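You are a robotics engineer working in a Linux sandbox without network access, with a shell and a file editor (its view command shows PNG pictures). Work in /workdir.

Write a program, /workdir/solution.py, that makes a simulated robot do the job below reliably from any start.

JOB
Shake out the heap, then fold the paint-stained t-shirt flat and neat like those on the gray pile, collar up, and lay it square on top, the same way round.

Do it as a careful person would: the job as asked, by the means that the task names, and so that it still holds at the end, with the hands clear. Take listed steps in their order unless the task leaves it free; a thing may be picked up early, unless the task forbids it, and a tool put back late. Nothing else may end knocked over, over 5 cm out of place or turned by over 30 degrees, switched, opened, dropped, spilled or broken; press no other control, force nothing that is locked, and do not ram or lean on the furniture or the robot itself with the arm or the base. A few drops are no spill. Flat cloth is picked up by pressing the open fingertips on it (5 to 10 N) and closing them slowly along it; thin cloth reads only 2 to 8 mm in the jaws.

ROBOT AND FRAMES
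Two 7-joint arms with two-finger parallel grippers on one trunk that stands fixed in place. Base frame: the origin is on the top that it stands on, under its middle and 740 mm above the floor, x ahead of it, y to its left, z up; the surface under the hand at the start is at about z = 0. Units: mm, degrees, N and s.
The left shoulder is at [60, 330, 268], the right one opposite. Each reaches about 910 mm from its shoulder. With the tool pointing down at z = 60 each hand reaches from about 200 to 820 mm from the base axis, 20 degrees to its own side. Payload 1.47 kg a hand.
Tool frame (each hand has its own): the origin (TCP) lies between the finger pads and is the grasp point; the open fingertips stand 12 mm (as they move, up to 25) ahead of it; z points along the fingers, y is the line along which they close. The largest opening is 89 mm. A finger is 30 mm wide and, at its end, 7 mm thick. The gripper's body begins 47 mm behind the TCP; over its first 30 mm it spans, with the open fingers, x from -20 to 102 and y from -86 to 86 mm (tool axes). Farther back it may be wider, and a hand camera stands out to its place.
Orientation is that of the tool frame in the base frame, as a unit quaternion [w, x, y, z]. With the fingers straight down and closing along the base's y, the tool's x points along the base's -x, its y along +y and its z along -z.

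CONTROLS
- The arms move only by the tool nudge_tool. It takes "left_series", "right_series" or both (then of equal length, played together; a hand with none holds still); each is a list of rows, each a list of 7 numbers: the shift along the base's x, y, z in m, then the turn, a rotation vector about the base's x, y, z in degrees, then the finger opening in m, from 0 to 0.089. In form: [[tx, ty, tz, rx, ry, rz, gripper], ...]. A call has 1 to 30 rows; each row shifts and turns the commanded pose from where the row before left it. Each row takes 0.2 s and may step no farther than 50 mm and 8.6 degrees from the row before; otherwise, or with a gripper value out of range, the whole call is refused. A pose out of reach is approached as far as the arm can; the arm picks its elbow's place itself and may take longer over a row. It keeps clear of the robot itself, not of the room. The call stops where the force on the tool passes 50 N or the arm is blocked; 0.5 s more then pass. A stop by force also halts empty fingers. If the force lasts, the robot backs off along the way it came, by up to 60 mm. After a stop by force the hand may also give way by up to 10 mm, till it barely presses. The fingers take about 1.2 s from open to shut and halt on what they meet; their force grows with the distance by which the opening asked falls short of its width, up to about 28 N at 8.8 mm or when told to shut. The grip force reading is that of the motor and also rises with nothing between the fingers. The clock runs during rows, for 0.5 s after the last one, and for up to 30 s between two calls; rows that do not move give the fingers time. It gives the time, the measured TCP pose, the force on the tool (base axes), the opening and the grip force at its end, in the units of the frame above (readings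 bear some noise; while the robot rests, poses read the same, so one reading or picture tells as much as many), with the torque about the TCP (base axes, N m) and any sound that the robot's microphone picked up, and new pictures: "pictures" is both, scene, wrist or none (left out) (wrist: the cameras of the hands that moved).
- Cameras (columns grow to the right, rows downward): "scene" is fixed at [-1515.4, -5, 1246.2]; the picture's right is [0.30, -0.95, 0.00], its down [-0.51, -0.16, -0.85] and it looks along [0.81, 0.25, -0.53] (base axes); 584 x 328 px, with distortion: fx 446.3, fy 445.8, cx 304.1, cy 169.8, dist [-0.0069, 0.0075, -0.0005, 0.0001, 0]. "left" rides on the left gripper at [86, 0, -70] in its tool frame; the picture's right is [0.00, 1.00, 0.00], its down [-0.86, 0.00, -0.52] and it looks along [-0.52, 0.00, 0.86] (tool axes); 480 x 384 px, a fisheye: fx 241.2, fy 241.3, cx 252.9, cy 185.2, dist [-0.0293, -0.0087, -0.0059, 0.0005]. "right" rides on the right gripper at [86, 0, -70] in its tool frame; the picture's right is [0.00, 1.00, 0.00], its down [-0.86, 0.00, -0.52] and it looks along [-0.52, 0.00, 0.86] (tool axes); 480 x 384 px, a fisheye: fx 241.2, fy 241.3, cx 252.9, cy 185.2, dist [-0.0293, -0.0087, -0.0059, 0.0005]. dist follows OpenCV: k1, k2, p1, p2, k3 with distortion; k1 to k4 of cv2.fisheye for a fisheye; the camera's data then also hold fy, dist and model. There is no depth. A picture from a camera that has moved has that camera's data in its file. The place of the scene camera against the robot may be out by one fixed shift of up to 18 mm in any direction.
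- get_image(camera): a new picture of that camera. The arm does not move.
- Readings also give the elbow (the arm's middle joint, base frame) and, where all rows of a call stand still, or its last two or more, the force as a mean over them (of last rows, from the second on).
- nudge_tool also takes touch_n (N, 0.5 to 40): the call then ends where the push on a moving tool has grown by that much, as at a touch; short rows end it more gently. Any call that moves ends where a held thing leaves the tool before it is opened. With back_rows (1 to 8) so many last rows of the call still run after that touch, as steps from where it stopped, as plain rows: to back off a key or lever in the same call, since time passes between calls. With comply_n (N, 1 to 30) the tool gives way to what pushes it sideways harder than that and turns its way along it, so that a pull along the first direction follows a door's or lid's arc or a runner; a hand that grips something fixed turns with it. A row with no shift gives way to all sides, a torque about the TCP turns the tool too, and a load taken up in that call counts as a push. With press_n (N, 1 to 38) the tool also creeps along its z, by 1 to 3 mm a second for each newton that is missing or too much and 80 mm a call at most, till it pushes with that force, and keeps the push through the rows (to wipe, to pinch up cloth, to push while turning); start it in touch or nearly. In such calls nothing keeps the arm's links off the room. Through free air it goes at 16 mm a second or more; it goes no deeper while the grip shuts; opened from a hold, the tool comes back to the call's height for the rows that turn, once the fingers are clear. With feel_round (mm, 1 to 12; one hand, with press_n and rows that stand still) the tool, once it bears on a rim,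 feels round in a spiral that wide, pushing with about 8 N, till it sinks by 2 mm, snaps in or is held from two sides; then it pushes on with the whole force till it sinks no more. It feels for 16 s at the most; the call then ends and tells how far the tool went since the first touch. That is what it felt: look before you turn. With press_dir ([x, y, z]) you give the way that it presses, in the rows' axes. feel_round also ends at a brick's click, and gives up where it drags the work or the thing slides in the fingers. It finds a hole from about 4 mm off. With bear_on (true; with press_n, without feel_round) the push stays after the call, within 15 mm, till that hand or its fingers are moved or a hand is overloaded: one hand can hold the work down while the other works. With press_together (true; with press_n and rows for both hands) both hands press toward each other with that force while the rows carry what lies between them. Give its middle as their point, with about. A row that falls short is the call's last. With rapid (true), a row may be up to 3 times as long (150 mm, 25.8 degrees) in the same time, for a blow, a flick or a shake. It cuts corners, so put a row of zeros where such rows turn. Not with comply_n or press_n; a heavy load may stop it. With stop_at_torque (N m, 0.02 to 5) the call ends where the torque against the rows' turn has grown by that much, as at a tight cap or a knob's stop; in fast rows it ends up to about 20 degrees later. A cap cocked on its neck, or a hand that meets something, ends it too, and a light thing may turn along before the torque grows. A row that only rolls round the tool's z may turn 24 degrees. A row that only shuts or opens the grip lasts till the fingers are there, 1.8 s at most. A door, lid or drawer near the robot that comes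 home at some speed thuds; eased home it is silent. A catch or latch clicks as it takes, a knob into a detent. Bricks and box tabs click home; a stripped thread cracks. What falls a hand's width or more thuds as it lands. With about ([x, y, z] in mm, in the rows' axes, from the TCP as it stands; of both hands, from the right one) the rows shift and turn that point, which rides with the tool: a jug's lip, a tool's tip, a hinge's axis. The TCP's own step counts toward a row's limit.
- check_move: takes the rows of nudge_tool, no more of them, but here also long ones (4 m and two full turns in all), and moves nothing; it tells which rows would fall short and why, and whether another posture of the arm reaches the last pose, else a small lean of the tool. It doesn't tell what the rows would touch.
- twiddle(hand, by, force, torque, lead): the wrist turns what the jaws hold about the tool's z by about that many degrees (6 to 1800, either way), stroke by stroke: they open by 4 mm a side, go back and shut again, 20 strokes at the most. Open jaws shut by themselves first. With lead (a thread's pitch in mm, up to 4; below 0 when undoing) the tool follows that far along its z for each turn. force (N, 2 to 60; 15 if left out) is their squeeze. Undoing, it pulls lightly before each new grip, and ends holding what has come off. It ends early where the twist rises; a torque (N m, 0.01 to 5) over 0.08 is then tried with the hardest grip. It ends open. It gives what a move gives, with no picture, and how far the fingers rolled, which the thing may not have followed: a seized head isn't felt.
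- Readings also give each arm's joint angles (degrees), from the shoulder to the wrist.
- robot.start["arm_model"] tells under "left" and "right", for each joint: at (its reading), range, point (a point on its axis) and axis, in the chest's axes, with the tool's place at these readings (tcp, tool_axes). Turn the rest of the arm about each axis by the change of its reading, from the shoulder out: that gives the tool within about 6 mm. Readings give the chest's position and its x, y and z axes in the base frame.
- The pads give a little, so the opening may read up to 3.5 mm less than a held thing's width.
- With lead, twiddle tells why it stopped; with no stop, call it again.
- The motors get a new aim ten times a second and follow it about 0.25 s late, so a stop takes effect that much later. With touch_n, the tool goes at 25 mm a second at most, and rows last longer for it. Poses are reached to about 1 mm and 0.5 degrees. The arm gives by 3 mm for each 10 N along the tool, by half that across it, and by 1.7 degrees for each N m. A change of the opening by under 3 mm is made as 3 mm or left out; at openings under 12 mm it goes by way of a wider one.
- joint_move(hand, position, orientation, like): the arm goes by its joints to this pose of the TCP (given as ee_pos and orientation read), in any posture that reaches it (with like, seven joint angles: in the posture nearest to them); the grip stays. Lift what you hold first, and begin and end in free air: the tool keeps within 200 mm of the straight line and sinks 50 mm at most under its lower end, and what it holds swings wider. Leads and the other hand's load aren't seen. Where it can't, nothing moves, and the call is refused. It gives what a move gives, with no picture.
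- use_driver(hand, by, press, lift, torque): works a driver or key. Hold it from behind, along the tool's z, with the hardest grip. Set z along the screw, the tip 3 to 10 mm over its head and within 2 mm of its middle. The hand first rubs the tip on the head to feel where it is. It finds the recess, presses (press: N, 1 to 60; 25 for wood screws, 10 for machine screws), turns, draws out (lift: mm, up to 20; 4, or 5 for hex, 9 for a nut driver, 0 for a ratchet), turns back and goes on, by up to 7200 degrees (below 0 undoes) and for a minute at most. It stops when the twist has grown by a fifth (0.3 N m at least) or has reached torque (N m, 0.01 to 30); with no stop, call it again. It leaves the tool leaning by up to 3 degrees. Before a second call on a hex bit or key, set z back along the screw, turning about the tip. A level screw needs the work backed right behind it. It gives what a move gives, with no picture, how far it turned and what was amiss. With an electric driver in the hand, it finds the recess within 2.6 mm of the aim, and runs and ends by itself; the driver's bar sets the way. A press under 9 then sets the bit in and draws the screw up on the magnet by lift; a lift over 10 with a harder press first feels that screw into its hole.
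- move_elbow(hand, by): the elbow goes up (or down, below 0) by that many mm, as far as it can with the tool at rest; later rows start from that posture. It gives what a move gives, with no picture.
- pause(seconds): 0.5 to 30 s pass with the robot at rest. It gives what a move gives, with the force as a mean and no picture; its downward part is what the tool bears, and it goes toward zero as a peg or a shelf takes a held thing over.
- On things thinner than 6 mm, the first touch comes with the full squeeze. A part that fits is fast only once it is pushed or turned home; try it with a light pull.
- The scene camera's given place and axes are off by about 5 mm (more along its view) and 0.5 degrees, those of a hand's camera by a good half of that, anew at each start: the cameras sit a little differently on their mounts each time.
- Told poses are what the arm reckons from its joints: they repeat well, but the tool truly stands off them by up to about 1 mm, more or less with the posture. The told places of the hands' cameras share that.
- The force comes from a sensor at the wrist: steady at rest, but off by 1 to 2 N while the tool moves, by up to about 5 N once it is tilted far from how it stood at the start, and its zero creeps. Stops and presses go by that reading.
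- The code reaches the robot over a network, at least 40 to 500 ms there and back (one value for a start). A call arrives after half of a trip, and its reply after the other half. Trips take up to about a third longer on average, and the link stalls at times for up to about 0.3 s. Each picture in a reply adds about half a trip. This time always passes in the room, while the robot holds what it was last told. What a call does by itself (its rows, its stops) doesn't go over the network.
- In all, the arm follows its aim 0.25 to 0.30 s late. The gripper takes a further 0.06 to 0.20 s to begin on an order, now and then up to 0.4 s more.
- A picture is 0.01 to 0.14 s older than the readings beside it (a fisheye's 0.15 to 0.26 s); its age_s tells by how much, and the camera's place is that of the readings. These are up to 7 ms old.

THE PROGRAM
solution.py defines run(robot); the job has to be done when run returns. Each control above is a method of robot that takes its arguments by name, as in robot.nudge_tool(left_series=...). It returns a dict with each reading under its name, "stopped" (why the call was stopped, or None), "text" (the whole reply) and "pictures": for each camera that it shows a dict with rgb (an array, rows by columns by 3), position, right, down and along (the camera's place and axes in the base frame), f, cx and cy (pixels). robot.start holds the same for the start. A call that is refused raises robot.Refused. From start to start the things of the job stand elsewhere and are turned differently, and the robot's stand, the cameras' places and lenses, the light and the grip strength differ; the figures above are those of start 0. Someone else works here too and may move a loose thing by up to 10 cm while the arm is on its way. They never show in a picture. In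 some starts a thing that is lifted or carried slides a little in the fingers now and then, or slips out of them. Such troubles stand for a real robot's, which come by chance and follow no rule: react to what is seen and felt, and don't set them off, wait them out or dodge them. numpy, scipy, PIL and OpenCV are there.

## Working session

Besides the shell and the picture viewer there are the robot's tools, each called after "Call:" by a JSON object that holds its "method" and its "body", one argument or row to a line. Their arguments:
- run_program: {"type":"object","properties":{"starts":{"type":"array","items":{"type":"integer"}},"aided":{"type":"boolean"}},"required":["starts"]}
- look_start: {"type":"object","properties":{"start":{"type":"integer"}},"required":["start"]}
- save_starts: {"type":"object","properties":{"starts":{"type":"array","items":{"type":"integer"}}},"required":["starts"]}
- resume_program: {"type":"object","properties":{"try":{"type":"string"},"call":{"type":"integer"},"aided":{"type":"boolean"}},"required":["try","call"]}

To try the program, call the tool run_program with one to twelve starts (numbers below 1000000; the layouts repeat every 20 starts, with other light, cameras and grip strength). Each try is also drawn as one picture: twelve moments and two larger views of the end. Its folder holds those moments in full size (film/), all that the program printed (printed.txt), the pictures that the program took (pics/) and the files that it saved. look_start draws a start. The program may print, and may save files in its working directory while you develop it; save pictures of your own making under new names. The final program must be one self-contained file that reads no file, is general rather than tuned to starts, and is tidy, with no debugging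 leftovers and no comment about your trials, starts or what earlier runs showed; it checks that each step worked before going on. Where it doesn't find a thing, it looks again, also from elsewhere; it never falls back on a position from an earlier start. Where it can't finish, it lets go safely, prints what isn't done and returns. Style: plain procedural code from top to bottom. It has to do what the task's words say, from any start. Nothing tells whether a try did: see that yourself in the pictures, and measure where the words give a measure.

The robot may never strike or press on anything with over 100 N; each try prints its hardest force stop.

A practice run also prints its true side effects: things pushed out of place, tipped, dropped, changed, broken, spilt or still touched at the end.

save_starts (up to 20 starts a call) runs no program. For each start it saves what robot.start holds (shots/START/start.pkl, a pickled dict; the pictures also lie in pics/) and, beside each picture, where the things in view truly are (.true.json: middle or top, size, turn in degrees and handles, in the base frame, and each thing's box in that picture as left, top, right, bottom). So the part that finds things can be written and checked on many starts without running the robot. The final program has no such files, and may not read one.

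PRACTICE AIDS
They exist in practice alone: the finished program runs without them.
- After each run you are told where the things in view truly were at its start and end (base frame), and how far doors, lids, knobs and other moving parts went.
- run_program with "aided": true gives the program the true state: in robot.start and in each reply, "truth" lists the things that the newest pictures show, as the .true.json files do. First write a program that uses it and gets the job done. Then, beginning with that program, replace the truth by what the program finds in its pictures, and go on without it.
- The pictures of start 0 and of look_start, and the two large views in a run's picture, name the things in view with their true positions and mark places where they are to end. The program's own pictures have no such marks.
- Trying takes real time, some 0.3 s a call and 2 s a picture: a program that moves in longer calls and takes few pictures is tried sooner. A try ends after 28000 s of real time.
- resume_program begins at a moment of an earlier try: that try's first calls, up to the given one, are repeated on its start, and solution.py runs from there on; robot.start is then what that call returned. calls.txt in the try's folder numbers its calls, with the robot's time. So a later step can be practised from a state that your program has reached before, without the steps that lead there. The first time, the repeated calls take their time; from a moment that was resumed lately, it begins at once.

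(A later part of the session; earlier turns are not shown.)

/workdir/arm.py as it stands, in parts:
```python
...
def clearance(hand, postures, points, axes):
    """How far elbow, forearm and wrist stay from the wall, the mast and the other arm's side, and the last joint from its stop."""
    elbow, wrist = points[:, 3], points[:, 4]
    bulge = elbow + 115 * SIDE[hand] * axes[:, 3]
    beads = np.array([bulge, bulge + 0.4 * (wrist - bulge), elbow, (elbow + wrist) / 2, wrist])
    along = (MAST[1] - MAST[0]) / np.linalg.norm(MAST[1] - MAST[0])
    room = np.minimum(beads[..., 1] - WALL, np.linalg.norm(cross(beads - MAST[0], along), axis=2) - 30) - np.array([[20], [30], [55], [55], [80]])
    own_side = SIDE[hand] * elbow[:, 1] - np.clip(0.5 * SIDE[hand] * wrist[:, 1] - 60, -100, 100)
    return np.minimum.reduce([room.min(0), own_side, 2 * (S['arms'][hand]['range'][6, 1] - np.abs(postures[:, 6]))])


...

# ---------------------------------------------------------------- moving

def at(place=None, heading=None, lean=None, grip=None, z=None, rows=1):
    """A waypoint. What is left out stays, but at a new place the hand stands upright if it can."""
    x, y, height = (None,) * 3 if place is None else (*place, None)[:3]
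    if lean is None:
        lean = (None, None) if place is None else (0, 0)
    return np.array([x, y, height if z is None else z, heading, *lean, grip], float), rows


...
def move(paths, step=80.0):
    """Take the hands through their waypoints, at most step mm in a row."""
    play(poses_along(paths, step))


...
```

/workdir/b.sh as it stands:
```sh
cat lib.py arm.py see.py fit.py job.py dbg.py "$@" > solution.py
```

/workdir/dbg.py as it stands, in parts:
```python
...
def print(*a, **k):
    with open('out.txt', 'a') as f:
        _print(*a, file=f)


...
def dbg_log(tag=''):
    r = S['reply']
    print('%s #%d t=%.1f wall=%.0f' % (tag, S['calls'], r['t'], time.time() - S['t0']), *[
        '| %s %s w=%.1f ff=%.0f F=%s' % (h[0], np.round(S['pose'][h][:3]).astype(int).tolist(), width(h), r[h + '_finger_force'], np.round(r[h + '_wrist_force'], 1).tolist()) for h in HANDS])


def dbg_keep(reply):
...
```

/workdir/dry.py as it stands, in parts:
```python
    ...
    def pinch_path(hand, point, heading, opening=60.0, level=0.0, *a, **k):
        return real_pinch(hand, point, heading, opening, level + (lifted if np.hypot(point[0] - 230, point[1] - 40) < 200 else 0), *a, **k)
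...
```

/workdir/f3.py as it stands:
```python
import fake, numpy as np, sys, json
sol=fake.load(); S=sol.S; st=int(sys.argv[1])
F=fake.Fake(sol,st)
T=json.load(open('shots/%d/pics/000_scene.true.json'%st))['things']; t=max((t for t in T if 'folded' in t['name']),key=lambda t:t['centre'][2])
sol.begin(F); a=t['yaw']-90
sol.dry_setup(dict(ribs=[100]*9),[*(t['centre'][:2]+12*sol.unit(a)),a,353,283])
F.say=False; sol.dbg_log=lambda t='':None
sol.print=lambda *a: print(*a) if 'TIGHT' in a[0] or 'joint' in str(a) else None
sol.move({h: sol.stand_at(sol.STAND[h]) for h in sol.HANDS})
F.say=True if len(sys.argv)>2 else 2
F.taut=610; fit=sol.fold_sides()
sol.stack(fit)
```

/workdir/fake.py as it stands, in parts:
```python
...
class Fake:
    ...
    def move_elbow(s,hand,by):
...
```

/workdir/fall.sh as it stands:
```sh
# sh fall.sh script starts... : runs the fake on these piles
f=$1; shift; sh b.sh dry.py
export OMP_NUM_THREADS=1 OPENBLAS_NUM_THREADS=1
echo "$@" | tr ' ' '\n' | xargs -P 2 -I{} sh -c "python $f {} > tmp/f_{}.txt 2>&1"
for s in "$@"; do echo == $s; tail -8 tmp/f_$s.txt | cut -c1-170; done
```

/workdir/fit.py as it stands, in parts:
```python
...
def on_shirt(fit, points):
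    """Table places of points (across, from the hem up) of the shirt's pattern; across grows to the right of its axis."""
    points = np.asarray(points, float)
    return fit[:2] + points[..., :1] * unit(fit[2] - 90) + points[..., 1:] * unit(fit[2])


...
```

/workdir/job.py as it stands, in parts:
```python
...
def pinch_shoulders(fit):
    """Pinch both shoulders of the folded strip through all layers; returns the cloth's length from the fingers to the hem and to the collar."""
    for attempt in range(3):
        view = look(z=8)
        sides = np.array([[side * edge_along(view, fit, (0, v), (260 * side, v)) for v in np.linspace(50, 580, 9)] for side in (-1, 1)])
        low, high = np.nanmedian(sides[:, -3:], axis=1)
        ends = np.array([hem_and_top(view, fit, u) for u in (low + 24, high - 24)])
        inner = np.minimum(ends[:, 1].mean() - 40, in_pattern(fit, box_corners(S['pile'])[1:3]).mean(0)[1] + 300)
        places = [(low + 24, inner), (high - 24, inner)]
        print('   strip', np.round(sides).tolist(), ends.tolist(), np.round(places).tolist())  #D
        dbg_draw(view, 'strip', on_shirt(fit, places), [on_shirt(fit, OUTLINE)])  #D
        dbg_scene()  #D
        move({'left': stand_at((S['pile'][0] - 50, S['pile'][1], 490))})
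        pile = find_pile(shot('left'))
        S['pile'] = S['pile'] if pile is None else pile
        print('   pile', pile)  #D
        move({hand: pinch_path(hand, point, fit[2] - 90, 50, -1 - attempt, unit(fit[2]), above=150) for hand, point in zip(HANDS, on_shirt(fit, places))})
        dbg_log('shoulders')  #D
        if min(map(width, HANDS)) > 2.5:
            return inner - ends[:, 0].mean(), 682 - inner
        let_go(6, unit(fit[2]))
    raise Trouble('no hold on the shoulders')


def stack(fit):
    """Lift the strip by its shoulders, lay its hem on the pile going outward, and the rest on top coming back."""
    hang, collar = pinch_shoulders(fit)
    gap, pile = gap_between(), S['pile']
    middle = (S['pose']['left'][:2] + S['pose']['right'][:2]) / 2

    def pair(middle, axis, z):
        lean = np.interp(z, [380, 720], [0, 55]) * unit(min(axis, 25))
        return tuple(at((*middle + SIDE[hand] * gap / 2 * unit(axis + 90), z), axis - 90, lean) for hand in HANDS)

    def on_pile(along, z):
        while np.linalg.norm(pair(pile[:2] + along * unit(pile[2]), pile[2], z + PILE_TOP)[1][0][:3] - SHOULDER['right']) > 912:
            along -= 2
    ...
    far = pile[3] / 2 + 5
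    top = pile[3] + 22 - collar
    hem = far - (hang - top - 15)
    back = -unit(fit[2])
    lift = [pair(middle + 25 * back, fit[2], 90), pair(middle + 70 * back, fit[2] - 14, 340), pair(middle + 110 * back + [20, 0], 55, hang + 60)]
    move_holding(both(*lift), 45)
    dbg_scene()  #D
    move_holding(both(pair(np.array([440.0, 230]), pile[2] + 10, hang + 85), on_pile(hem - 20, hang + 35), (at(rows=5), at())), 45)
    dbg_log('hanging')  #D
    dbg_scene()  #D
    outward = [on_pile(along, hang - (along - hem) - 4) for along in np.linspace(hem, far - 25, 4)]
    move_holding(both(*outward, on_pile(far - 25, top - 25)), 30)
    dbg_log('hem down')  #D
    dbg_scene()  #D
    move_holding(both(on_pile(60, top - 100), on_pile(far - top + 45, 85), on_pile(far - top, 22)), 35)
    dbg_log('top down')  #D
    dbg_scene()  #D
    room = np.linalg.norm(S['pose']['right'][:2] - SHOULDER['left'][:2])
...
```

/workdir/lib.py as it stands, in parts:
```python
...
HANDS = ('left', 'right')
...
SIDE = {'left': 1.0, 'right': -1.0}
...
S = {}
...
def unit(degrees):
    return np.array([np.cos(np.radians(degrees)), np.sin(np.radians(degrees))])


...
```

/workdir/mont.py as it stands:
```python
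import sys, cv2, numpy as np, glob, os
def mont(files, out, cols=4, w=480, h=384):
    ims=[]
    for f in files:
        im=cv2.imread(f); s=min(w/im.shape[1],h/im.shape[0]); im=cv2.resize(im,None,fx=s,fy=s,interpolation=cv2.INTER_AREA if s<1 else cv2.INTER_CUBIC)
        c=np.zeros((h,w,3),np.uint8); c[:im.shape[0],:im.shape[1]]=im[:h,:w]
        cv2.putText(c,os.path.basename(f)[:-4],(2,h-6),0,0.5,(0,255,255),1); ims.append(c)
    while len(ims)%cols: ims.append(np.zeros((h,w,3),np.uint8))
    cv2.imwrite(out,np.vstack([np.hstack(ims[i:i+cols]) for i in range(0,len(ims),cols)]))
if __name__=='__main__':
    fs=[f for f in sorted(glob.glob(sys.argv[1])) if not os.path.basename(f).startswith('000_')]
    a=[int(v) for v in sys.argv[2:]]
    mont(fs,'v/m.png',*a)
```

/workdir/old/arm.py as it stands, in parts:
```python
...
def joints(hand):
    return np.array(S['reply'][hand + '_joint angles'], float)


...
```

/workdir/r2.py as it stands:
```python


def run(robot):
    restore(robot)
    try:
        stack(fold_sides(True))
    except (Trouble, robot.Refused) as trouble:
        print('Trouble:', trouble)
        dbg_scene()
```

```bash
cd /workdir; cat > f4.py <<'EOF'
import fake, sys, numpy as np
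old=fake.Fake.nudge_tool
def nt(s,left_series=None,right_series=None,**k):
    if s.t<float(sys.argv[2]) or not (left_series and right_series): return old(s,left_series,right_series)
    say=s.say; s.say=False; t=s.t
    for l,r in zip(left_series,right_series):
        rep=old(s,[l],[r]); print('   ',np.round(s.p['left']).astype(int).tolist(),np.round(s.q['left']).astype(int).tolist(),np.round(s.p['right']).astype(int).tolist(),np.round(s.q['right']).astype(int).tolist())
    print('--'); s.t=t+1
    return rep
fake.Fake.nudge_tool=nt
exec(open('f3.py').read())
print(S['arms']['right']['range'])
EOF
python f4.py 17 50 | sed -n 22,62p; python f4.py 17 50 | tail -7
```

```text
    [422, 348, 719] [75, -43, -21, 82, -54, 93, -62] [414, 107, 710] [-42, -39, 63, 79, 9, 46, 131]
    [410, 385, 718] [74, -48, -20, 84, -55, 93, -66] [398, 141, 710] [-41, -38, 66, 78, 12, 43, 134]
    [398, 422, 717] [73, -52, -19, 85, -56, 94, -70] [382, 176, 709] [-41, -38, 69, 78, 16, 38, 137]
    [385, 458, 717] [72, -57, -19, 86, -58, 94, -74] [366, 211, 707] [-42, -38, 73, 79, 19, 32, 140]
    [373, 495, 716] [71, -60, -19, 86, -59, 95, -79] [350, 246, 706] [-44, -38, 77, 78, 22, 25, 143]
    [361, 532, 715] [71, -63, -19, 84, -60, 95, -84] [334, 281, 703] [-47, -39, 83, 77, 25, 18, 146]
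    [349, 568, 714] [70, -66, -19, 82, -61, 96, -89] [318, 317, 701] [-53, -41, 90, 74, 28, 11, 148]
    [337, 605, 713] [70, -68, -19, 80, -62, 96, -94] [303, 353, 699] [-59, -44, 97, 68, 31, 4, 151]
    [324, 641, 713] [70, -69, -19, 76, -62, 97, -100] [287, 389, 696] [-68, -49, 102, 59, 34, -1, 156]
    [324, 641, 713] [70, -69, -19, 76, -62, 97, -100] [287, 389, 696] [-68, -49, 102, 59, 34, -1, 156]
    [324, 641, 713] [70, -69, -19, 76, -62, 97, -100] [287, 389, 696] [-68, -49, 102, 59, 34, -1, 156]
    [324, 641, 713] [70, -69, -19, 76, -62, 97, -100] [287, 389, 696] [-68, -49, 102, 59, 34, -1, 156]
    [324, 641, 713] [70, -69, -19, 76, -62, 97, -100] [287, 389, 696] [-68, -49, 102, 59, 34, -1, 156]
    [324, 641, 713] [70, -69, -19, 76, -62, 97, -100] [287, 389, 696] [-68, -49, 102, 59, 34, -1, 156]
--
    [335, 640, 695] [71, -68, -21, 75, -62, 100, -100] [297, 387, 678] [-67, -45, 108, 63, 34, -4, 152]
    [346, 638, 677] [71, -67, -23, 74, -61, 102, -100] [307, 385, 659] [-68, -41, 115, 67, 33, -6, 149]
    [364, 634, 660] [72, -65, -26, 75, -61, 103, -100] [325, 381, 642] [-69, -40, 118, 69, 33, -7, 148]
    [383, 631, 644] [74, -64, -28, 75, -62, 104, -100] [342, 378, 625] [-71, -39, 121, 71, 33, -8, 147]
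    [402, 627, 627] [75, -62, -31, 75, -63, 105, -100] [359, 375, 607] [-73, -38, 123, 73, 32, -9, 146]
    [420, 623, 610] [77, -61, -35, 75, -63, 106, -99] [376, 372, 590] [-75, -37, 126, 74, 32, -9, 145]
    [439, 619, 594] [80, -59, -38, 74, -64, 107, -99] [393, 368, 573] [-78, -37, 129, 75, 31, -10, 145]
    [457, 616, 576] [81, -59, -41, 75, -64, 106, -98] [411, 365, 556] [-82, -36, 134, 76, 30, -10, 144]
    [476, 612, 559] [83, -59, -43, 76, -65, 105, -98] [428, 362, 539] [-86, -35, 139, 77, 29, -11, 144]
    [494, 609, 541] [86, -59, -46, 76, -65, 105, -97] [446, 358, 522] [-91, -35, 144, 77, 28, -11, 143]
    [512, 605, 524] [88, -59, -49, 76, -66, 104, -97] [463, 355, 505] [-95, -35, 149, 77, 27, -11, 143]
    [530, 602, 507] [91, -59, -52, 75, -67, 103, -96] [481, 352, 487] [-100, -35, 154, 76, 26, -11, 142]
    [548, 598, 489] [93, -59, -55, 76, -68, 102, -95] [499, 348, 470] [-108, -35, 163, 76, 23, -11, 141]
    [566, 594, 471] [95, -59, -58, 76, -70, 101, -95] [517, 345, 453] [-115, -36, 171, 75, 21, -11, 140]
    [584, 590, 454] [98, -59, -61, 76, -72, 100, -94] [534, 341, 436] [-122, -37, 175, 75, -1, -10, 158]
    [602, 586, 436] [101, -58, -65, 76, -74, 99, -93] [552, 338, 419] [-125, -39, 175, 74, -17, -11, 175]
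    [620, 582, 418] [104, -58, -68, 75, -75, 98, -93] [570, 334, 401] [-127, -41, 175, 73, -23, -11, 175]
    [621, 582, 398] [105, -59, -70, 75, -75, 99, -93] [570, 335, 382] [-126, -42, 175, 73, -18, -10, 175]
    [622, 582, 378] [107, -60, -72, 74, -75, 100, -93] [569, 335, 362] [-127, -43, 175, 73, -21, -9, 175]
    [624, 582, 358] [108, -61, -73, 74, -75, 101, -93] [569, 336, 342] [-125, -44, 172, 73, -19, -9, 175]
--
   swivel right -10 [ 0. 30.] joint j1 -123 err 0.0
    [601, 588, 340] [104, -63, -73, 77, -73, 103, -93] [546, 341, 325] [-120, -42, 173, 77, 7, -4, 151]
    [579, 593, 321] [101, -64, -72, 80, -71, 105, -93] [524, 346, 309] [-118, -40, 172, 78, 8, 1, 152]
    [557, 599, 303] [98, -66, -72, 83, -69, 106, -93] [501, 351, 292] [-116, -40, 172, 79, 8, 6, 153]
    [534, 604, 284] [96, -67, -72, 85, -68, 108, -93] [479, 356, 275] [-115, -39, 172, 78, 9, 12, 155]
[[-175.  175.]
 [-116.  118.]
 [-175.  175.]
 [  -3.  181.]
 [-175.  175.]
 [ -95.  178.]
 [-175.  175.]]
```

```bash
cd /workdir; python - <<'EOF'
s=open('arm.py').read()
s=s.replace("2 * (S['arms'][hand]['range'][6, 1] - np.abs(postures[:, 6]))])","2 * (S['arms'][hand]['range'][::2, 1] - np.abs(postures[:, ::2])).min(1)])")
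s=s.replace("and the last joint from its stop.","and the rolling joints from their stops.")
open('arm.py','w').write(s)
EOF
sh fall.sh f3.py $(seq 0 19) | grep -v "swivel right"
```

```text
== 0
== 1
== 2
t=24.3 rows=16 l [428, 130, 492] miss=0 v=11 r [428, -270, 492] miss=0 v=15 (5, 5) arms=215 wall=2 mast=110 base=89 cramp=236 j7=73   <<<<
== 3
== 4
== 5
t=61.3 rows=20 l [582, 589, 359] miss=0 v=6 r [586, 337, 342] miss=0 v=8 (6, 7) arms=138 wall=128 mast=10 base=232 cramp=568 j7=33   <<<<
== 6
== 7
== 8
== 9
== 10
== 11
== 12
t=25.8 rows=16 l [428, 130, 492] miss=0 v=11 r [428, -270, 492] miss=0 v=14 (5, 5) arms=215 wall=2 mast=110 base=89 cramp=237 j7=77   <<<<
== 13
t=25.8 rows=16 l [428, 130, 492] miss=0 v=11 r [428, -270, 492] miss=0 v=14 (5, 5) arms=215 wall=2 mast=110 base=89 cramp=237 j7=77   <<<<
== 14
t=55.1 rows=17 l [306, 576, 715] miss=0 v=14 r [271, 327, 696] miss=0 v=13 (6, 3) arms=53 wall=125 mast=4 base=233 cramp=560 j7=15   <<<<
t=59.8 rows=20 l [608, 529, 359] miss=0 v=4 r [560, 283, 349] miss=0 v=5 (6, 7) arms=130 wall=128 mast=8 base=237 cramp=573 j7=17   <<<<
== 15
== 16
t=24.5 rows=16 l [428, 130, 492] miss=0 v=11 r [428, -270, 492] miss=0 v=15 (5, 5) arms=215 wall=9 mast=105 base=95 cramp=235 j7=74   <<<<
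== 17
== 18
== 19
t=24.3 rows=16 l [428, 130, 492] miss=0 v=11 r [428, -270, 492] miss=0 v=14 (5, 5) arms=215 wall=2 mast=110 base=89 cramp=236 j7=78   <<<<
```

```bash
cd /workdir; python f4.py 14 38 | cut -c1-130 | awk 'NR%3==1 || /--|swivel/' | head -70
```

```text
t=8.0 rows=19 l [433, 213, 24] miss=0 v=14 r [546, -372, 24] miss=0 v=15 (5, 5) arms=244 wall=29 mast=252 base=201 cramp=317 j7=67
t=12.9 rows=1 l [582, 238, 637] miss=0 v=1 (6, 6) arms=405 wall=31 mast=259 base=440 cramp=574 j7=79 
t=16.4 rows=5 l [582, 244, 638] miss=0 v=23 r [582, -374, 638] miss=0 v=24 (6, 6) arms=408 wall=31 mast=259 base=366 cramp=499 j7=
t=29.9 rows=19 l [618, 136, 24] miss=0 v=15 r [560, -165, 24] miss=0 v=10 (6, 6) arms=113 wall=38 mast=216 base=300 cramp=454 j7=1
t=39.2 rows=15 l [428, 130, 492] miss=0 v=12 r [428, -270, 492] miss=0 v=11 (6, 6) arms=113 wall=38 mast=195 base=185 cramp=304 j7
    [369, 384, 420] [43, -45, -29, 117, -23, 95, 16] [458, -146, 414] [-29, -25, 41, 107, 19, 79, 9]
    [344, 304, 297] [43, -46, -26, 139, -19, 83, 28] [503, 39, 297] [-26, 14, 71, 105, -17, 52, 49]
    [321, 223, 172] [49, -34, -27, 153, -14, 63, 36] [549, 224, 179] [17, 49, 46, 76, -43, 46, 68]
    [322, 223, 30] [57, -7, -38, 161, -3, 31, 24] [549, 225, 37] [23, 61, 37, 75, -51, 35, 74]
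    [322, 218, 23] [59, -4, -38, 161, 0, 30, 23] [549, 220, 29] [22, 61, 37, 77, -52, 34, 74]
    [323, 203, 25] [60, -3, -37, 159, 2, 30, 24] [550, 205, 27] [21, 61, 39, 76, -50, 38, 71]
--
    [320, 173, 115] [55, -24, -26, 159, -15, 44, 44] [552, 176, 114] [15, 52, 45, 78, -43, 50, 65]
    [322, 165, 240] [58, -35, -22, 144, -13, 70, 39] [550, 140, 239] [8, 37, 50, 83, -36, 56, 68]
    [324, 157, 365] [61, -33, -19, 123, -10, 89, 33] [548, 103, 363] [3, 27, 54, 77, -29, 66, 69]
    [332, 155, 490] [62, -30, -9, 104, -24, 100, 29] [543, 70, 487] [-8, 9, 57, 83, -22, 57, 72]
    [340, 153, 613] [62, -23, 1, 85, -42, 109, 17] [539, 37, 609] [-15, -4, 53, 82, -12, 49, 73]
--
   swivel right -6 [ 0. 25.] joint j1 -32 err 0.0
    [375, 231, 704] [65, -30, -5, 82, -53, 101, -20] [489, 53, 698] [-37, -23, 64, 81, 1, 42, 95]
    [418, 348, 719] [74, -42, -20, 82, -54, 94, -61] [418, 108, 710] [-44, -41, 64, 78, 8, 46, 129]
    [370, 446, 717] [71, -54, -17, 84, -56, 98, -72] [354, 200, 705] [-40, -46, 67, 83, 16, 30, 140]
    [322, 544, 716] [69, -62, -16, 78, -58, 103, -86] [292, 295, 699] [-45, -54, 74, 81, 24, 13, 154]
    [306, 576, 715] [69, -63, -15, 75, -58, 105, -92] [271, 327, 696] [-50, -58, 75, 77, 27, 9, 160]
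    [306, 576, 715] [69, -63, -15, 75, -58, 105, -92] [271, 327, 696] [-50, -58, 75, 77, 27, 9, 160]
--
    [328, 575, 678] [71, -64, -19, 76, -56, 108, -90] [290, 324, 662] [-48, -54, 79, 77, 26, 17, 156]
    [384, 565, 628] [75, -60, -28, 76, -56, 110, -90] [343, 316, 613] [-50, -47, 86, 79, 27, 21, 153]
    [440, 556, 577] [82, -56, -39, 76, -57, 111, -90] [397, 307, 564] [-58, -41, 95, 79, 30, 24, 149]
    [495, 548, 525] [89, -56, -48, 77, -59, 109, -88] [452, 299, 513] [-69, -37, 108, 78, 34, 26, 141]
    [550, 538, 472] [97, -56, -58, 77, -62, 106, -87] [506, 290, 461] [-81, -37, 119, 77, 41, 24, 133]
    [604, 528, 419] [107, -55, -68, 74, -67, 103, -87] [559, 282, 408] [-93, -40, 130, 75, 48, 20, 123]
    [608, 529, 359] [110, -59, -74, 74, -67, 105, -87] [560, 283, 349] [-95, -43, 131, 75, 48, 24, 124]
--
    [562, 537, 321] [100, -62, -71, 86, -64, 105, -84] [514, 292, 314] [-90, -42, 129, 77, 44, 32, 130]
    [492, 549, 263] [86, -69, -68, 104, -64, 105, -82] [446, 305, 259] [-85, -44, 129, 78, 41, 42, 136]
    [420, 560, 200] [71, -78, -68, 122, -67, 101, -82] [378, 319, 198] [-81, -46, 131, 79, 39, 47, 139]
    [358, 570, 137] [57, -85, -72, 136, -74, 99, -85] [317, 331, 136] [-80, -51, 134, 77, 39, 51, 141]
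--
    [319, 576, 92] [47, -89, -77, 143, -79, 97, -88] [279, 338, 97] [-78, -53, 136, 78, 40, 49, 141]
    [302, 579, 154] [45, -87, -67, 141, -70, 102, -90] [261, 340, 158] [-74, -48, 133, 78, 36, 53, 143]
--
    [332, 560, 232] [54, -79, -58, 132, -60, 105, -86] [296, 297, 236] [-73, -38, 128, 82, 32, 59, 139]
    [438, 498, 324] [77, -61, -59, 110, -51, 106, -79] [419, 166, 323] [-87, -28, 124, 78, 30, 77, 124]
    [417, 476, 392] [68, -53, -50, 107, -42, 104, -45] [422, 55, 388] [-77, -7, 120, 89, 6, 79, 97]
    [398, 453, 458] [58, -46, -41, 103, -33, 103, -12] [425, -56, 451] [-75, 16, 126, 91, -19, 90, 72]
    [385, 438, 502] [51, -41, -35, 98, -27, 104, 10] [428, -130, 492] [-76, 25, 131, 88, -29, 101, 50]
--
 [-116.  118.]
 [-175.  175.]
```

```bash
cd /workdir; python - <<'EOF'
s=open('arm.py').read()
s=s.replace('''# ---------------------------------------------------------------- moving
''','''def raise_elbows():
    for hand in HANDS:
        S['reply'] = S['robot'].move_elbow(hand=hand, by=150.0)
        dbg_keep(S['reply'])  #D
        print('   elbow', hand, np.round(joints(hand)))  #D


# ---------------------------------------------------------------- moving
''')
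open('arm.py','w').write(s)
s=open('job.py').read()
s=s.replace('''    hang, collar = pinch_shoulders(fit)
''','''    hang, collar = pinch_shoulders(fit)
    raise_elbows()
''')
s=s.replace('''    dbg_log('hanging')  #D
''','''    raise_elbows()
    dbg_log('hanging')  #D
''')
open('job.py','w').write(s)
EOF
sh fall.sh f3.py $(seq 0 19) | grep -v "swivel right" | grep -v "t=2"; python f4.py 14 42 | cut -c1-130 | awk 'NR%3==1 || /--|swivel/' | sed -n '8,48p'
```

```text
== 0
t=73.1 rows=7 l [294, 630, 202] miss=0 v=9 r [248, 387, 208] miss=0 v=4 (0, 1) arms=3 wall=128 mast=34 base=33 cramp=321 j7=15   <<<<
== 1
t=71.4 rows=7 l [250, 519, 203] miss=0 v=11 r [260, 281, 203] miss=0 v=5 (1, 1) arms=-13 wall=128 mast=81 base=72 cramp=243 j7=21   <<<<
== 2
== 3
   TIGHT right [0. 0.] [341. 300. 702. -70.  66.  58.   0.] [606. 397. 334. -70.  45.  55.   0.]
t=74.1 rows=13 l [264, 524, 95] miss=0 v=10 r [342, 297, 95] miss=0 v=11 (0, 1) arms=-23 wall=128 mast=82 base=139 cramp=263 j7=23   <<<<
== 4
== 5
t=72.7 rows=7 l [254, 567, 202] miss=0 v=11 r [267, 326, 206] miss=0 v=5 (0, 1) arms=6 wall=128 mast=45 base=65 cramp=259 j7=21   <<<<
== 6
== 7
t=70.1 rows=19 l [537, 617, 359] miss=0 v=13 r [596, 375, 343] miss=0 v=11 (0, 1) arms=8 wall=128 mast=50 base=240 cramp=547 j7=35   <<<<
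t=75.5 rows=7 l [229, 517, 203] miss=0 v=10 r [299, 288, 206] miss=0 v=5 (0, 1) arms=-41 wall=128 mast=75 base=111 cramp=245 j7=27   <<<<
t=78.2 rows=10 l [381, 460, 502] miss=0 v=16 r [428, -130, 492] miss=0 v=13 (0, 1) arms=4 wall=12 mast=120 base=165 cramp=332 j7=35   <<<<
== 8
== 9
== 10
== 11
t=74.6 rows=7 l [289, 640, 202] miss=0 v=9 r [243, 397, 208] miss=0 v=4 (0, 1) arms=2 wall=128 mast=18 base=23 cramp=325 j7=17   <<<<
== 12
t=71.9 rows=7 l [270, 488, 202] miss=0 v=11 r [258, 253, 202] miss=0 v=6 (1, 1) arms=-22 wall=128 mast=81 base=81 cramp=247 j7=16   <<<<
== 13
== 14
t=58.1 rows=17 l [306, 576, 715] miss=0 v=14 r [271, 327, 696] miss=0 v=13 (6, 3) arms=53 wall=122 mast=6 base=235 cramp=554 j7=13   <<<<
t=67.3 rows=20 l [608, 529, 359] miss=0 v=7 r [560, 283, 349] miss=0 v=5 (0, 3) arms=30 wall=128 mast=9 base=237 cramp=567 j7=17   <<<<
t=72.7 rows=7 l [296, 580, 202] miss=0 v=10 r [255, 341, 206] miss=0 v=4 (0, 1) arms=4 wall=128 mast=43 base=48 cramp=288 j7=16   <<<<
== 15
== 16
== 17
== 18
== 19
   TIGHT right [0. 1.] [306. 234. 702. -81.  71.  38.   0.] [590. 279. 334. -81.  32.  40.   0.]
   TIGHT right [0. 1.] [306. 234. 702. -81.  71.  38.   0.] [467. 259. 520. -81.  44.  35.   0.]
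   TIGHT right [0. 1.] [306. 234. 702. -81.  71.  38.   0.] [379. 245. 609. -81.  55.  35.   0.]
   TIGHT right [0. 1.] [306. 234. 702. -81.  71.  38.   0.] [326. 237. 662. -81.  65.  35.   0.]
    [323, 163, 282] [31, -33, 1, 138, 1, 75, 24] [549, 127, 280] [46, 24, -4, 84, 0, 53, 50]
    [327, 156, 407] [32, -32, 4, 117, -4, 91, 20] [546, 92, 405] [48, 13, -6, 81, -3, 59, 58]
    [334, 154, 532] [32, -29, 12, 99, -18, 98, 15] [541, 59, 528] [50, 2, -8, 84, -13, 53, 69]
    [343, 153, 653] [31, -23, 21, 81, -37, 102, 4] [538, 27, 649] [49, -4, -8, 80, -21, 48, 79]
--
   swivel right -30 [ 0. 21.] joint j1 -30 err 0.0
    [389, 270, 709] [40, -33, -3, 85, -37, 87, -42] [466, 71, 702] [-38, -28, 65, 81, 1, 43, 108]
    [402, 380, 718] [49, -41, -19, 85, -35, 83, -74] [397, 138, 708] [-41, -41, 65, 80, 9, 41, 134]
    [354, 478, 717] [49, -52, -22, 85, -37, 87, -86] [333, 231, 703] [-40, -47, 70, 83, 16, 24, 146]
    [306, 576, 715] [51, -57, -26, 77, -39, 93, -100] [271, 327, 696] [-49, -57, 76, 77, 24, 8, 162]
    [306, 576, 715] [51, -57, -26, 77, -39, 93, -100] [271, 327, 696] [-49, -57, 76, 77, 24, 8, 162]
--
    [346, 572, 662] [-86, -18, 10, 77, 52, 106, -154] [308, 321, 646] [-48, -51, 81, 78, 26, 18, 155]
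    [403, 562, 612] [-85, -17, 23, 78, 39, 100, -148] [361, 313, 597] [-52, -45, 89, 79, 27, 22, 152]
    [459, 554, 560] [-84, -13, 35, 80, 29, 93, -141] [415, 304, 547] [-61, -39, 99, 79, 30, 24, 146]
    [514, 545, 507] [-81, -4, 46, 80, 17, 86, -132] [470, 296, 496] [-74, -36, 113, 77, 36, 27, 139]
    [568, 535, 454] [-73, 6, 53, 81, 0, 79, -120] [523, 287, 443] [-85, -37, 123, 77, 43, 22, 130]
    [606, 529, 399] [-63, 17, 53, 79, -15, 78, -110] [559, 282, 388] [-93, -40, 130, 75, 48, 21, 124]
--
    [539, 541, 303] [-71, 11, 52, 96, -9, 75, -116] [492, 296, 297] [-89, -42, 129, 77, 43, 36, 133]
    [468, 553, 242] [-79, -2, 49, 116, 2, 65, -129] [423, 310, 239] [-84, -44, 129, 79, 40, 44, 137]
    [397, 564, 179] [-80, -11, 44, 134, 9, 54, -141] [355, 324, 177] [-81, -48, 132, 78, 39, 49, 140]
    [343, 573, 116] [-81, -11, 41, 146, 11, 43, -148] [303, 334, 115] [-79, -52, 136, 78, 39, 50, 141]
--
    [325, 575, 93] [-82, -9, 41, 150, 10, 38, -149] [285, 337, 96] [-79, -53, 137, 78, 40, 49, 141]
    [319, 576, 92] [-83, -10, 40, 150, 10, 38, -150] [279, 338, 97] [-78, -53, 137, 78, 40, 49, 141]
    [296, 580, 202] [-80, -27, 31, 143, 15, 61, -159] [255, 341, 206] [-72, -44, 130, 77, 33, 55, 144]
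--
    [367, 539, 263] [-78, -26, 37, 131, 16, 71, -148] [337, 253, 265] [-76, -33, 127, 84, 30, 63, 134]
    [431, 491, 347] [-79, -24, 45, 113, 17, 83, -126] [420, 129, 345] [-84, -21, 123, 83, 23, 77, 114]
    [411, 468, 414] [-85, -34, 41, 108, 26, 94, -95] [423, 18, 409] [-76, 1, 121, 90, -3, 82, 89]
    [392, 446, 480] [-92, -40, 37, 100, 33, 105, -62] [426, -93, 471] [-76, 21, 129, 90, -24, 95, 61]
--
 [-175.  175.]
 [ -95.  178.]
```

```bash
cd /workdir; python - <<'EOF'
s=open('job.py').read()
s=s.replace('''    raise_elbows()
    dbg_log('hanging')  #D
''','''    dbg_log('hanging')  #D
''')
s=s.replace("""        return tuple(at((*middle + SIDE[hand] * gap / 2 * unit(axis + 90), z), axis - 90, lean) for hand in HANDS)
""","""        return tuple(at((*middle + SIDE[hand] * gap / 2 * unit(axis + 90), z), axis - 90 * SIDE[hand], lean - 8 * SIDE[hand] * unit(axis + 90)) for hand in HANDS)
""")
s=s.replace("""        move({hand: pinch_path(hand, point, fit[2] - 90, 50, -1 - attempt, unit(fit[2]), above=150) for hand, point in zip(HANDS, on_shirt(fit, places))})""",
"""        move({hand: pinch_path(hand, point, fit[2] - 90 * SIDE[hand], 56, -1 - attempt, unit(fit[2]), 4 * SIDE[hand] * unit(fit[2] - 90), 150)
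              for hand, point in zip(HANDS, on_shirt(fit, places))})""")
open('job.py','w').write(s)
EOF
sh fall.sh f3.py $(seq 0 19) | grep -v "t=2"; python f4.py 14 42 | cut -c1-130 | awk 'NR%3==1 || /--|swivel/' | sed -n '2,48p'
```

```text
== 0
== 1
== 2
t=44.5 rows=25 l [319, 148, 24] miss=0 v=13 r [553, 152, 25] miss=0 v=11 (6, 6) arms=7 wall=86 mast=197 base=120 cramp=235 j7=58   <<<<
== 3
   swivel right -7 [ 2. 28.] joint j1 -1 err 0.0
t=48.3 rows=25 l [320, 178, 24] miss=0 v=13 r [552, 182, 26] miss=0 v=11 (6, 6) arms=0 wall=86 mast=199 base=120 cramp=235 j7=58   <<<<
== 4
   swivel right -18 [ 3. 37.] joint j1 -1 err 0.0
   swivel right 17 [-45.  27.] joint j1 -2 err 0.0
== 5
== 6
   swivel right -5 [ 9. 28.] joint j1 -3 err 0.0
== 7
   swivel right -17 [ 6. 39.] joint j1 1 err 0.0
   swivel right 16 [-38.  26.] joint j1 -1 err 0.0
== 8
   swivel right -17 [ 9. 47.] joint j1 2 err 0.0
   swivel right 15 [-33.  27.] joint j1 -2 err 0.0
== 9
   swivel right -17 [ 2. 37.] joint j1 2 err 0.0
   swivel right 15 [-36.  27.] joint j1 -4 err 0.0
== 10
   swivel right -5 [ 9. 27.] joint j1 0 err 0.0
== 11
   swivel right -7 [ 4. 30.] joint j1 -2 err 0.0
t=48.3 rows=25 l [321, 197, 25] miss=0 v=13 r [551, 200, 26] miss=0 v=11 (6, 6) arms=-4 wall=91 mast=195 base=120 cramp=236 j7=64   <<<<
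== 12
   swivel right -5 [ 5. 25.] joint j1 -3 err 0.0
== 13
   swivel right -4 [ 8. 25.] joint j1 -2 err 0.0
== 14
t=46.6 rows=25 l [321, 197, 25] miss=0 v=14 r [551, 200, 26] miss=0 v=11 (6, 6) arms=-4 wall=89 mast=199 base=120 cramp=236 j7=64   <<<<
== 15
== 16
== 17
== 18
== 19
t=12.9 rows=1 l [582, 238, 637] miss=0 v=1 (6, 6) arms=405 wall=31 mast=259 base=440 cramp=574 j7=79 
t=16.4 rows=5 l [582, 244, 638] miss=0 v=23 r [582, -374, 638] miss=0 v=24 (6, 6) arms=408 wall=31 mast=259 base=366 cramp=499 j7=
t=29.9 rows=19 l [618, 136, 24] miss=0 v=15 r [560, -165, 24] miss=0 v=10 (6, 6) arms=113 wall=38 mast=216 base=300 cramp=454 j7=1
t=39.2 rows=15 l [428, 130, 492] miss=0 v=12 r [428, -270, 492] miss=0 v=11 (6, 6) arms=113 wall=38 mast=195 base=185 cramp=304 j7
    [320, 189, 55] [28, -11, 1, 162, -3, 32, 34] [552, 192, 55] [45, 49, 1, 80, 4, 34, -139]
    [319, 170, 157] [30, -29, 4, 157, -3, 50, 35] [553, 163, 156] [41, 37, 3, 82, 7, 44, -141]
    [320, 163, 282] [33, -38, 2, 143, -2, 70, 28] [552, 124, 280] [39, 24, 2, 84, 10, 54, -137]
    [324, 157, 407] [34, -38, 4, 124, -6, 84, 22] [549, 88, 404] [37, 13, 0, 81, 10, 59, -131]
    [332, 156, 531] [33, -35, 10, 105, -19, 92, 16] [544, 55, 528] [39, 2, -1, 84, 4, 52, -120]
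    [342, 155, 653] [31, -28, 18, 86, -34, 96, 5] [540, 23, 650] [38, -4, -1, 81, -2, 46, -111]
--
    [360, 194, 699] [34, -29, 11, 83, -36, 92, -13] [515, 31, 694] [38, -6, 3, 80, -13, 43, -89]
    [404, 311, 714] [47, -38, -14, 86, -32, 82, -55] [444, 86, 707] [37, -7, 18, 79, -40, 50, -37]
    [386, 416, 717] [52, -49, -23, 87, -32, 82, -76] [377, 167, 708] [40, -4, 27, 80, -58, 47, -2]
    [338, 515, 715] [53, -59, -26, 84, -33, 86, -88] [313, 262, 701] [45, 4, 33, 78, -86, 43, 31]
    [306, 581, 713] [55, -63, -28, 77, -33, 91, -97] [271, 326, 697] [54, 14, 35, 72, -108, 47, 51]
    [306, 581, 713] [55, -63, -28, 77, -33, 91, -97] [271, 326, 697] [54, 14, 35, 72, -108, 47, 51]
--
    [316, 579, 695] [55, -61, -29, 77, -34, 93, -97] [281, 325, 679] [52, 14, 36, 72, -101, 47, 46]
    [364, 571, 644] [58, -57, -36, 78, -34, 97, -97] [326, 318, 630] [46, 14, 37, 74, -83, 43, 34]
    [421, 563, 593] [65, -52, -45, 77, -34, 98, -97] [380, 309, 582] [37, 17, 39, 75, -65, 38, 21]
    [476, 554, 542] [73, -48, -55, 78, -37, 96, -97] [435, 300, 531] [30, 21, 41, 76, -55, 32, 13]
    [531, 545, 489] [83, -45, -66, 78, -39, 93, -96] [489, 292, 479] [24, 27, 42, 76, -50, 28, 5]
    [585, 536, 436] [93, -46, -76, 77, -42, 89, -95] [542, 284, 425] [22, 33, 41, 76, -51, 23, 3]
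    [606, 531, 379] [102, -46, -85, 76, -46, 91, -94] [561, 281, 369] [21, 38, 41, 75, -50, 23, 0]
--
    [584, 535, 340] [100, -46, -87, 81, -45, 92, -93] [539, 286, 332] [21, 40, 44, 76, -46, 29, -3]
    [516, 549, 284] [88, -50, -83, 93, -42, 94, -94] [473, 299, 279] [21, 43, 50, 77, -37, 40, -7]
    [445, 560, 221] [69, -55, -78, 113, -46, 87, -94] [404, 313, 218] [28, 44, 48, 79, -38, 45, 0]
    [373, 571, 158] [54, -61, -78, 129, -52, 82, -96] [334, 327, 157] [36, 49, 46, 77, -38, 50, 5]
    [329, 578, 95] [46, -65, -84, 138, -60, 77, -98] [289, 336, 94] [44, 52, 40, 77, -43, 50, 13]
--
    [323, 579, 94] [45, -65, -83, 138, -60, 77, -99] [282, 337, 96] [45, 52, 40, 77, -43, 50, 13]
    [308, 582, 107] [41, -65, -80, 139, -59, 79, -101] [268, 340, 110] [46, 51, 41, 78, -42, 52, 14]
--
    [403, 519, 294] [56, -49, -60, 119, -39, 90, -93] [378, 210, 294] [19, 29, 53, 83, -24, 68, -8]
    [424, 483, 370] [54, -40, -53, 111, -31, 92, -68] [421, 92, 367] [2, 13, 54, 86, -10, 77, -4]
    [404, 461, 437] [42, -37, -40, 106, -24, 95, -34] [424, -19, 430] [-8, -7, 46, 91, 3, 85, 7]
    [385, 438, 502] [32, -34, -29, 99, -17, 99, 0] [428, -130, 492] [-16, -18, 36, 90, 6, 93, 21]
--
[[-175.  175.]
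 [  -3.  181.]
 [-175.  175.]]
```

```bash
cd /workdir; python - <<'EOF'
s=open('job.py').read()
s=s.replace("(low + 24, high - 24)","(low + 20, high - 20)").replace("[(low + 24, inner), (high - 24, inner)]","[(low + 20, inner), (high - 20, inner)]")
s=s.replace("4 * SIDE[hand] * unit(fit[2] - 90), 150)","5 * SIDE[hand] * unit(fit[2] - 90), 150)")
s=s.replace("""        move({hand: pinch_path(hand, point, fit[2] - 90 * SIDE[hand]""","""        move({'left': [at((330, 200, 400), fit[2] - 90)], 'right': [at((580, 0, 400), fit[2] + 70)]})
        move({hand: pinch_path(hand, point, fit[2] - 90 * SIDE[hand]""")
open('job.py','w').write(s)
EOF
sh fall.sh f3.py 2 3 5 11 14 | grep -v "t=2"; sh b.sh state.py r2.py
```

```text
== 2
== 3
   swivel right -7 [ 2. 28.] joint j1 -1 err 0.0
== 5
== 11
   swivel right -7 [ 4. 30.] joint j1 -2 err 0.0
== 14
```

Call:
{"method": "resume_program", "body": {
  "try": "015_start5",
  "call": 91,
  "aided": true
}}

```text
start 5: the program ran to its end; ended at 258 s after 35 calls; force stops 0; side effects: none; picture: runs/016_start5/film.png
truly, at the start (base frame, mm): paint-stained t-shirt middle [230.0, 40.0, 40.0], its own corners (two of the hem, then the upper outer ends) [[134.0, 144.0, 2.0], [233.0, 46.0, 1.0], [115.0, 19.0, 2.0], [208.0, 139.0, 1.0]], the middle of its top edge [344.0, -44.0, 2.0], 13% lying open; folded gray t-shirt middle [425.0, 461.0, 38.0], turned 94.0 degrees; folded gray t-shirt middle [427.0, 464.0, 19.0], turned 92.0 degrees; shirt board middle [423.0, 464.0, 5.0], turned 93.0 degrees
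truly, at the end (base frame, mm): paint-stained t-shirt middle [432.0, -55.0, 7.0], its own corners (two of the hem, then the upper outer ends) [[512.0, -401.0, 16.0], [386.0, -407.0, 20.0], [470.0, 135.0, 6.0], [402.0, 114.0, 28.0]], the middle of its top edge [408.0, 239.0, 3.0], 56% lying open
```

```bash
cd /workdir; grep -v "^gap" runs/016_start5/out.txt | cut -c1-240; python mont.py 'runs/016_start5/d*.png' 2 650 320
```

```text
   truth #1 [[604, -384, 2], [325, -423, 20], [338, 129, 10], [634, 159, 1], [269, 233, 2]] open 0.77 top 35.0 down
   ribs 101 789
   flat fit [ 386. -419.  100.] 0.0 stains 0.0 layout [ 412. -420.  101.]
   edge [-138. -139. -144. -148. -151. -148. -151. -150. -149.] creased True hem top -3.0 653.0
   swivel right 8 [-9. 28.] joint j1 0 err 0.0
side #5 t=196.0 wall=31 | l [618, 134, -1] w=3.1 ff=7 F=[1.4, 0.0, 4.3] | r [573, -365, -1] w=4.5 ff=8 F=[1.5, 0.7, 5.9]
folded #7 t=202.1 wall=89 | l [410, 90, 18] w=3.1 ff=7 F=[0.2, -0.5, 0.5] | r [555, -389, 18] w=3.8 ff=7 F=[-0.4, 0.4, -0.1]
   truth #9 [[514, -407, 15], [389, -414, 20], [468, 124, 8], [397, 104, 28], [414, 236, 3]] open 0.56 top 35.0 down
   strip [[-149.0, -155.0, -160.0, -166.0, -170.0, -167.0, -169.0, -167.0, -164.0], [122.0, 135.0, 135.0, 133.0, 132.0, 134.0, 132.0, 137.0, 133.0]] [[31.0, 648.0], [-2.0, 645.0]] [[-147.0, 606.0], [113.0, 606.0]]
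   pile [439.45526123 470.70135498   5.1021649  352.34837842 282.80359533]
shoulders #15 t=215.9 wall=145 | l [292, 187, 0] w=7.3 ff=8 F=[-1.4, 2.6, 15.9] | r [552, 196, 2] w=0.0 ff=22 F=[-0.5, 1.7, 4.3]
   strip [[-151.0, -157.0, -160.0, -164.0, -168.0, -165.0, -169.0, -169.0, -170.0], [120.0, 133.0, 135.0, 131.0, 132.0, 134.0, 134.0, 137.0, 135.0]] [[33.0, 642.0], [-2.0, 647.0]] [[-149.0, 604.0], [115.0, 604.0]]
   pile [439.1517601  466.43615723   3.75173591 351.04931639 281.88632608]
shoulders #23 t=233.2 wall=212 | l [290, 185, -1] w=4.9 ff=8 F=[-1.4, 3.9, 17.5] | r [554, 194, 1] w=0.0 ff=22 F=[-0.5, 2.3, 5.8]
   TIGHT right [8. 8.] [554. 194.   1. 182.   8.  15.   0.] [ 430. -270.  480.    0.   12.    0.   89.]
   swivel right 18 [ 9. 86.] joint j1 0 err 0.0
   strip [[-151.0, -155.0, -160.0, -164.0, -168.0, -165.0, -167.0, -167.0, -168.0], [120.0, 133.0, 133.0, 133.0, 132.0, 136.0, 136.0, 139.0, 135.0]] [[25.0, 644.0], [-2.0, 651.0]] [[-147.0, 608.0], [116.0, 608.0]]
   pile [440.02545166 466.36232758   3.75173142 352.78331628 282.14808351]
shoulders #33 t=252.3 wall=305 | l [292, 188, -2] w=3.8 ff=17 F=[-1.4, 4.1, 20.9] | r [555, 197, 0] w=0.3 ff=0 F=[-1.3, 0.6, 6.3]
Trouble: no hold on the shoulders
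   truth #35 [[512, -401, 16], [386, -407, 20], [470, 135, 6], [402, 114, 28], [408, 239, 3]] open 0.56 top 34.0 down
```

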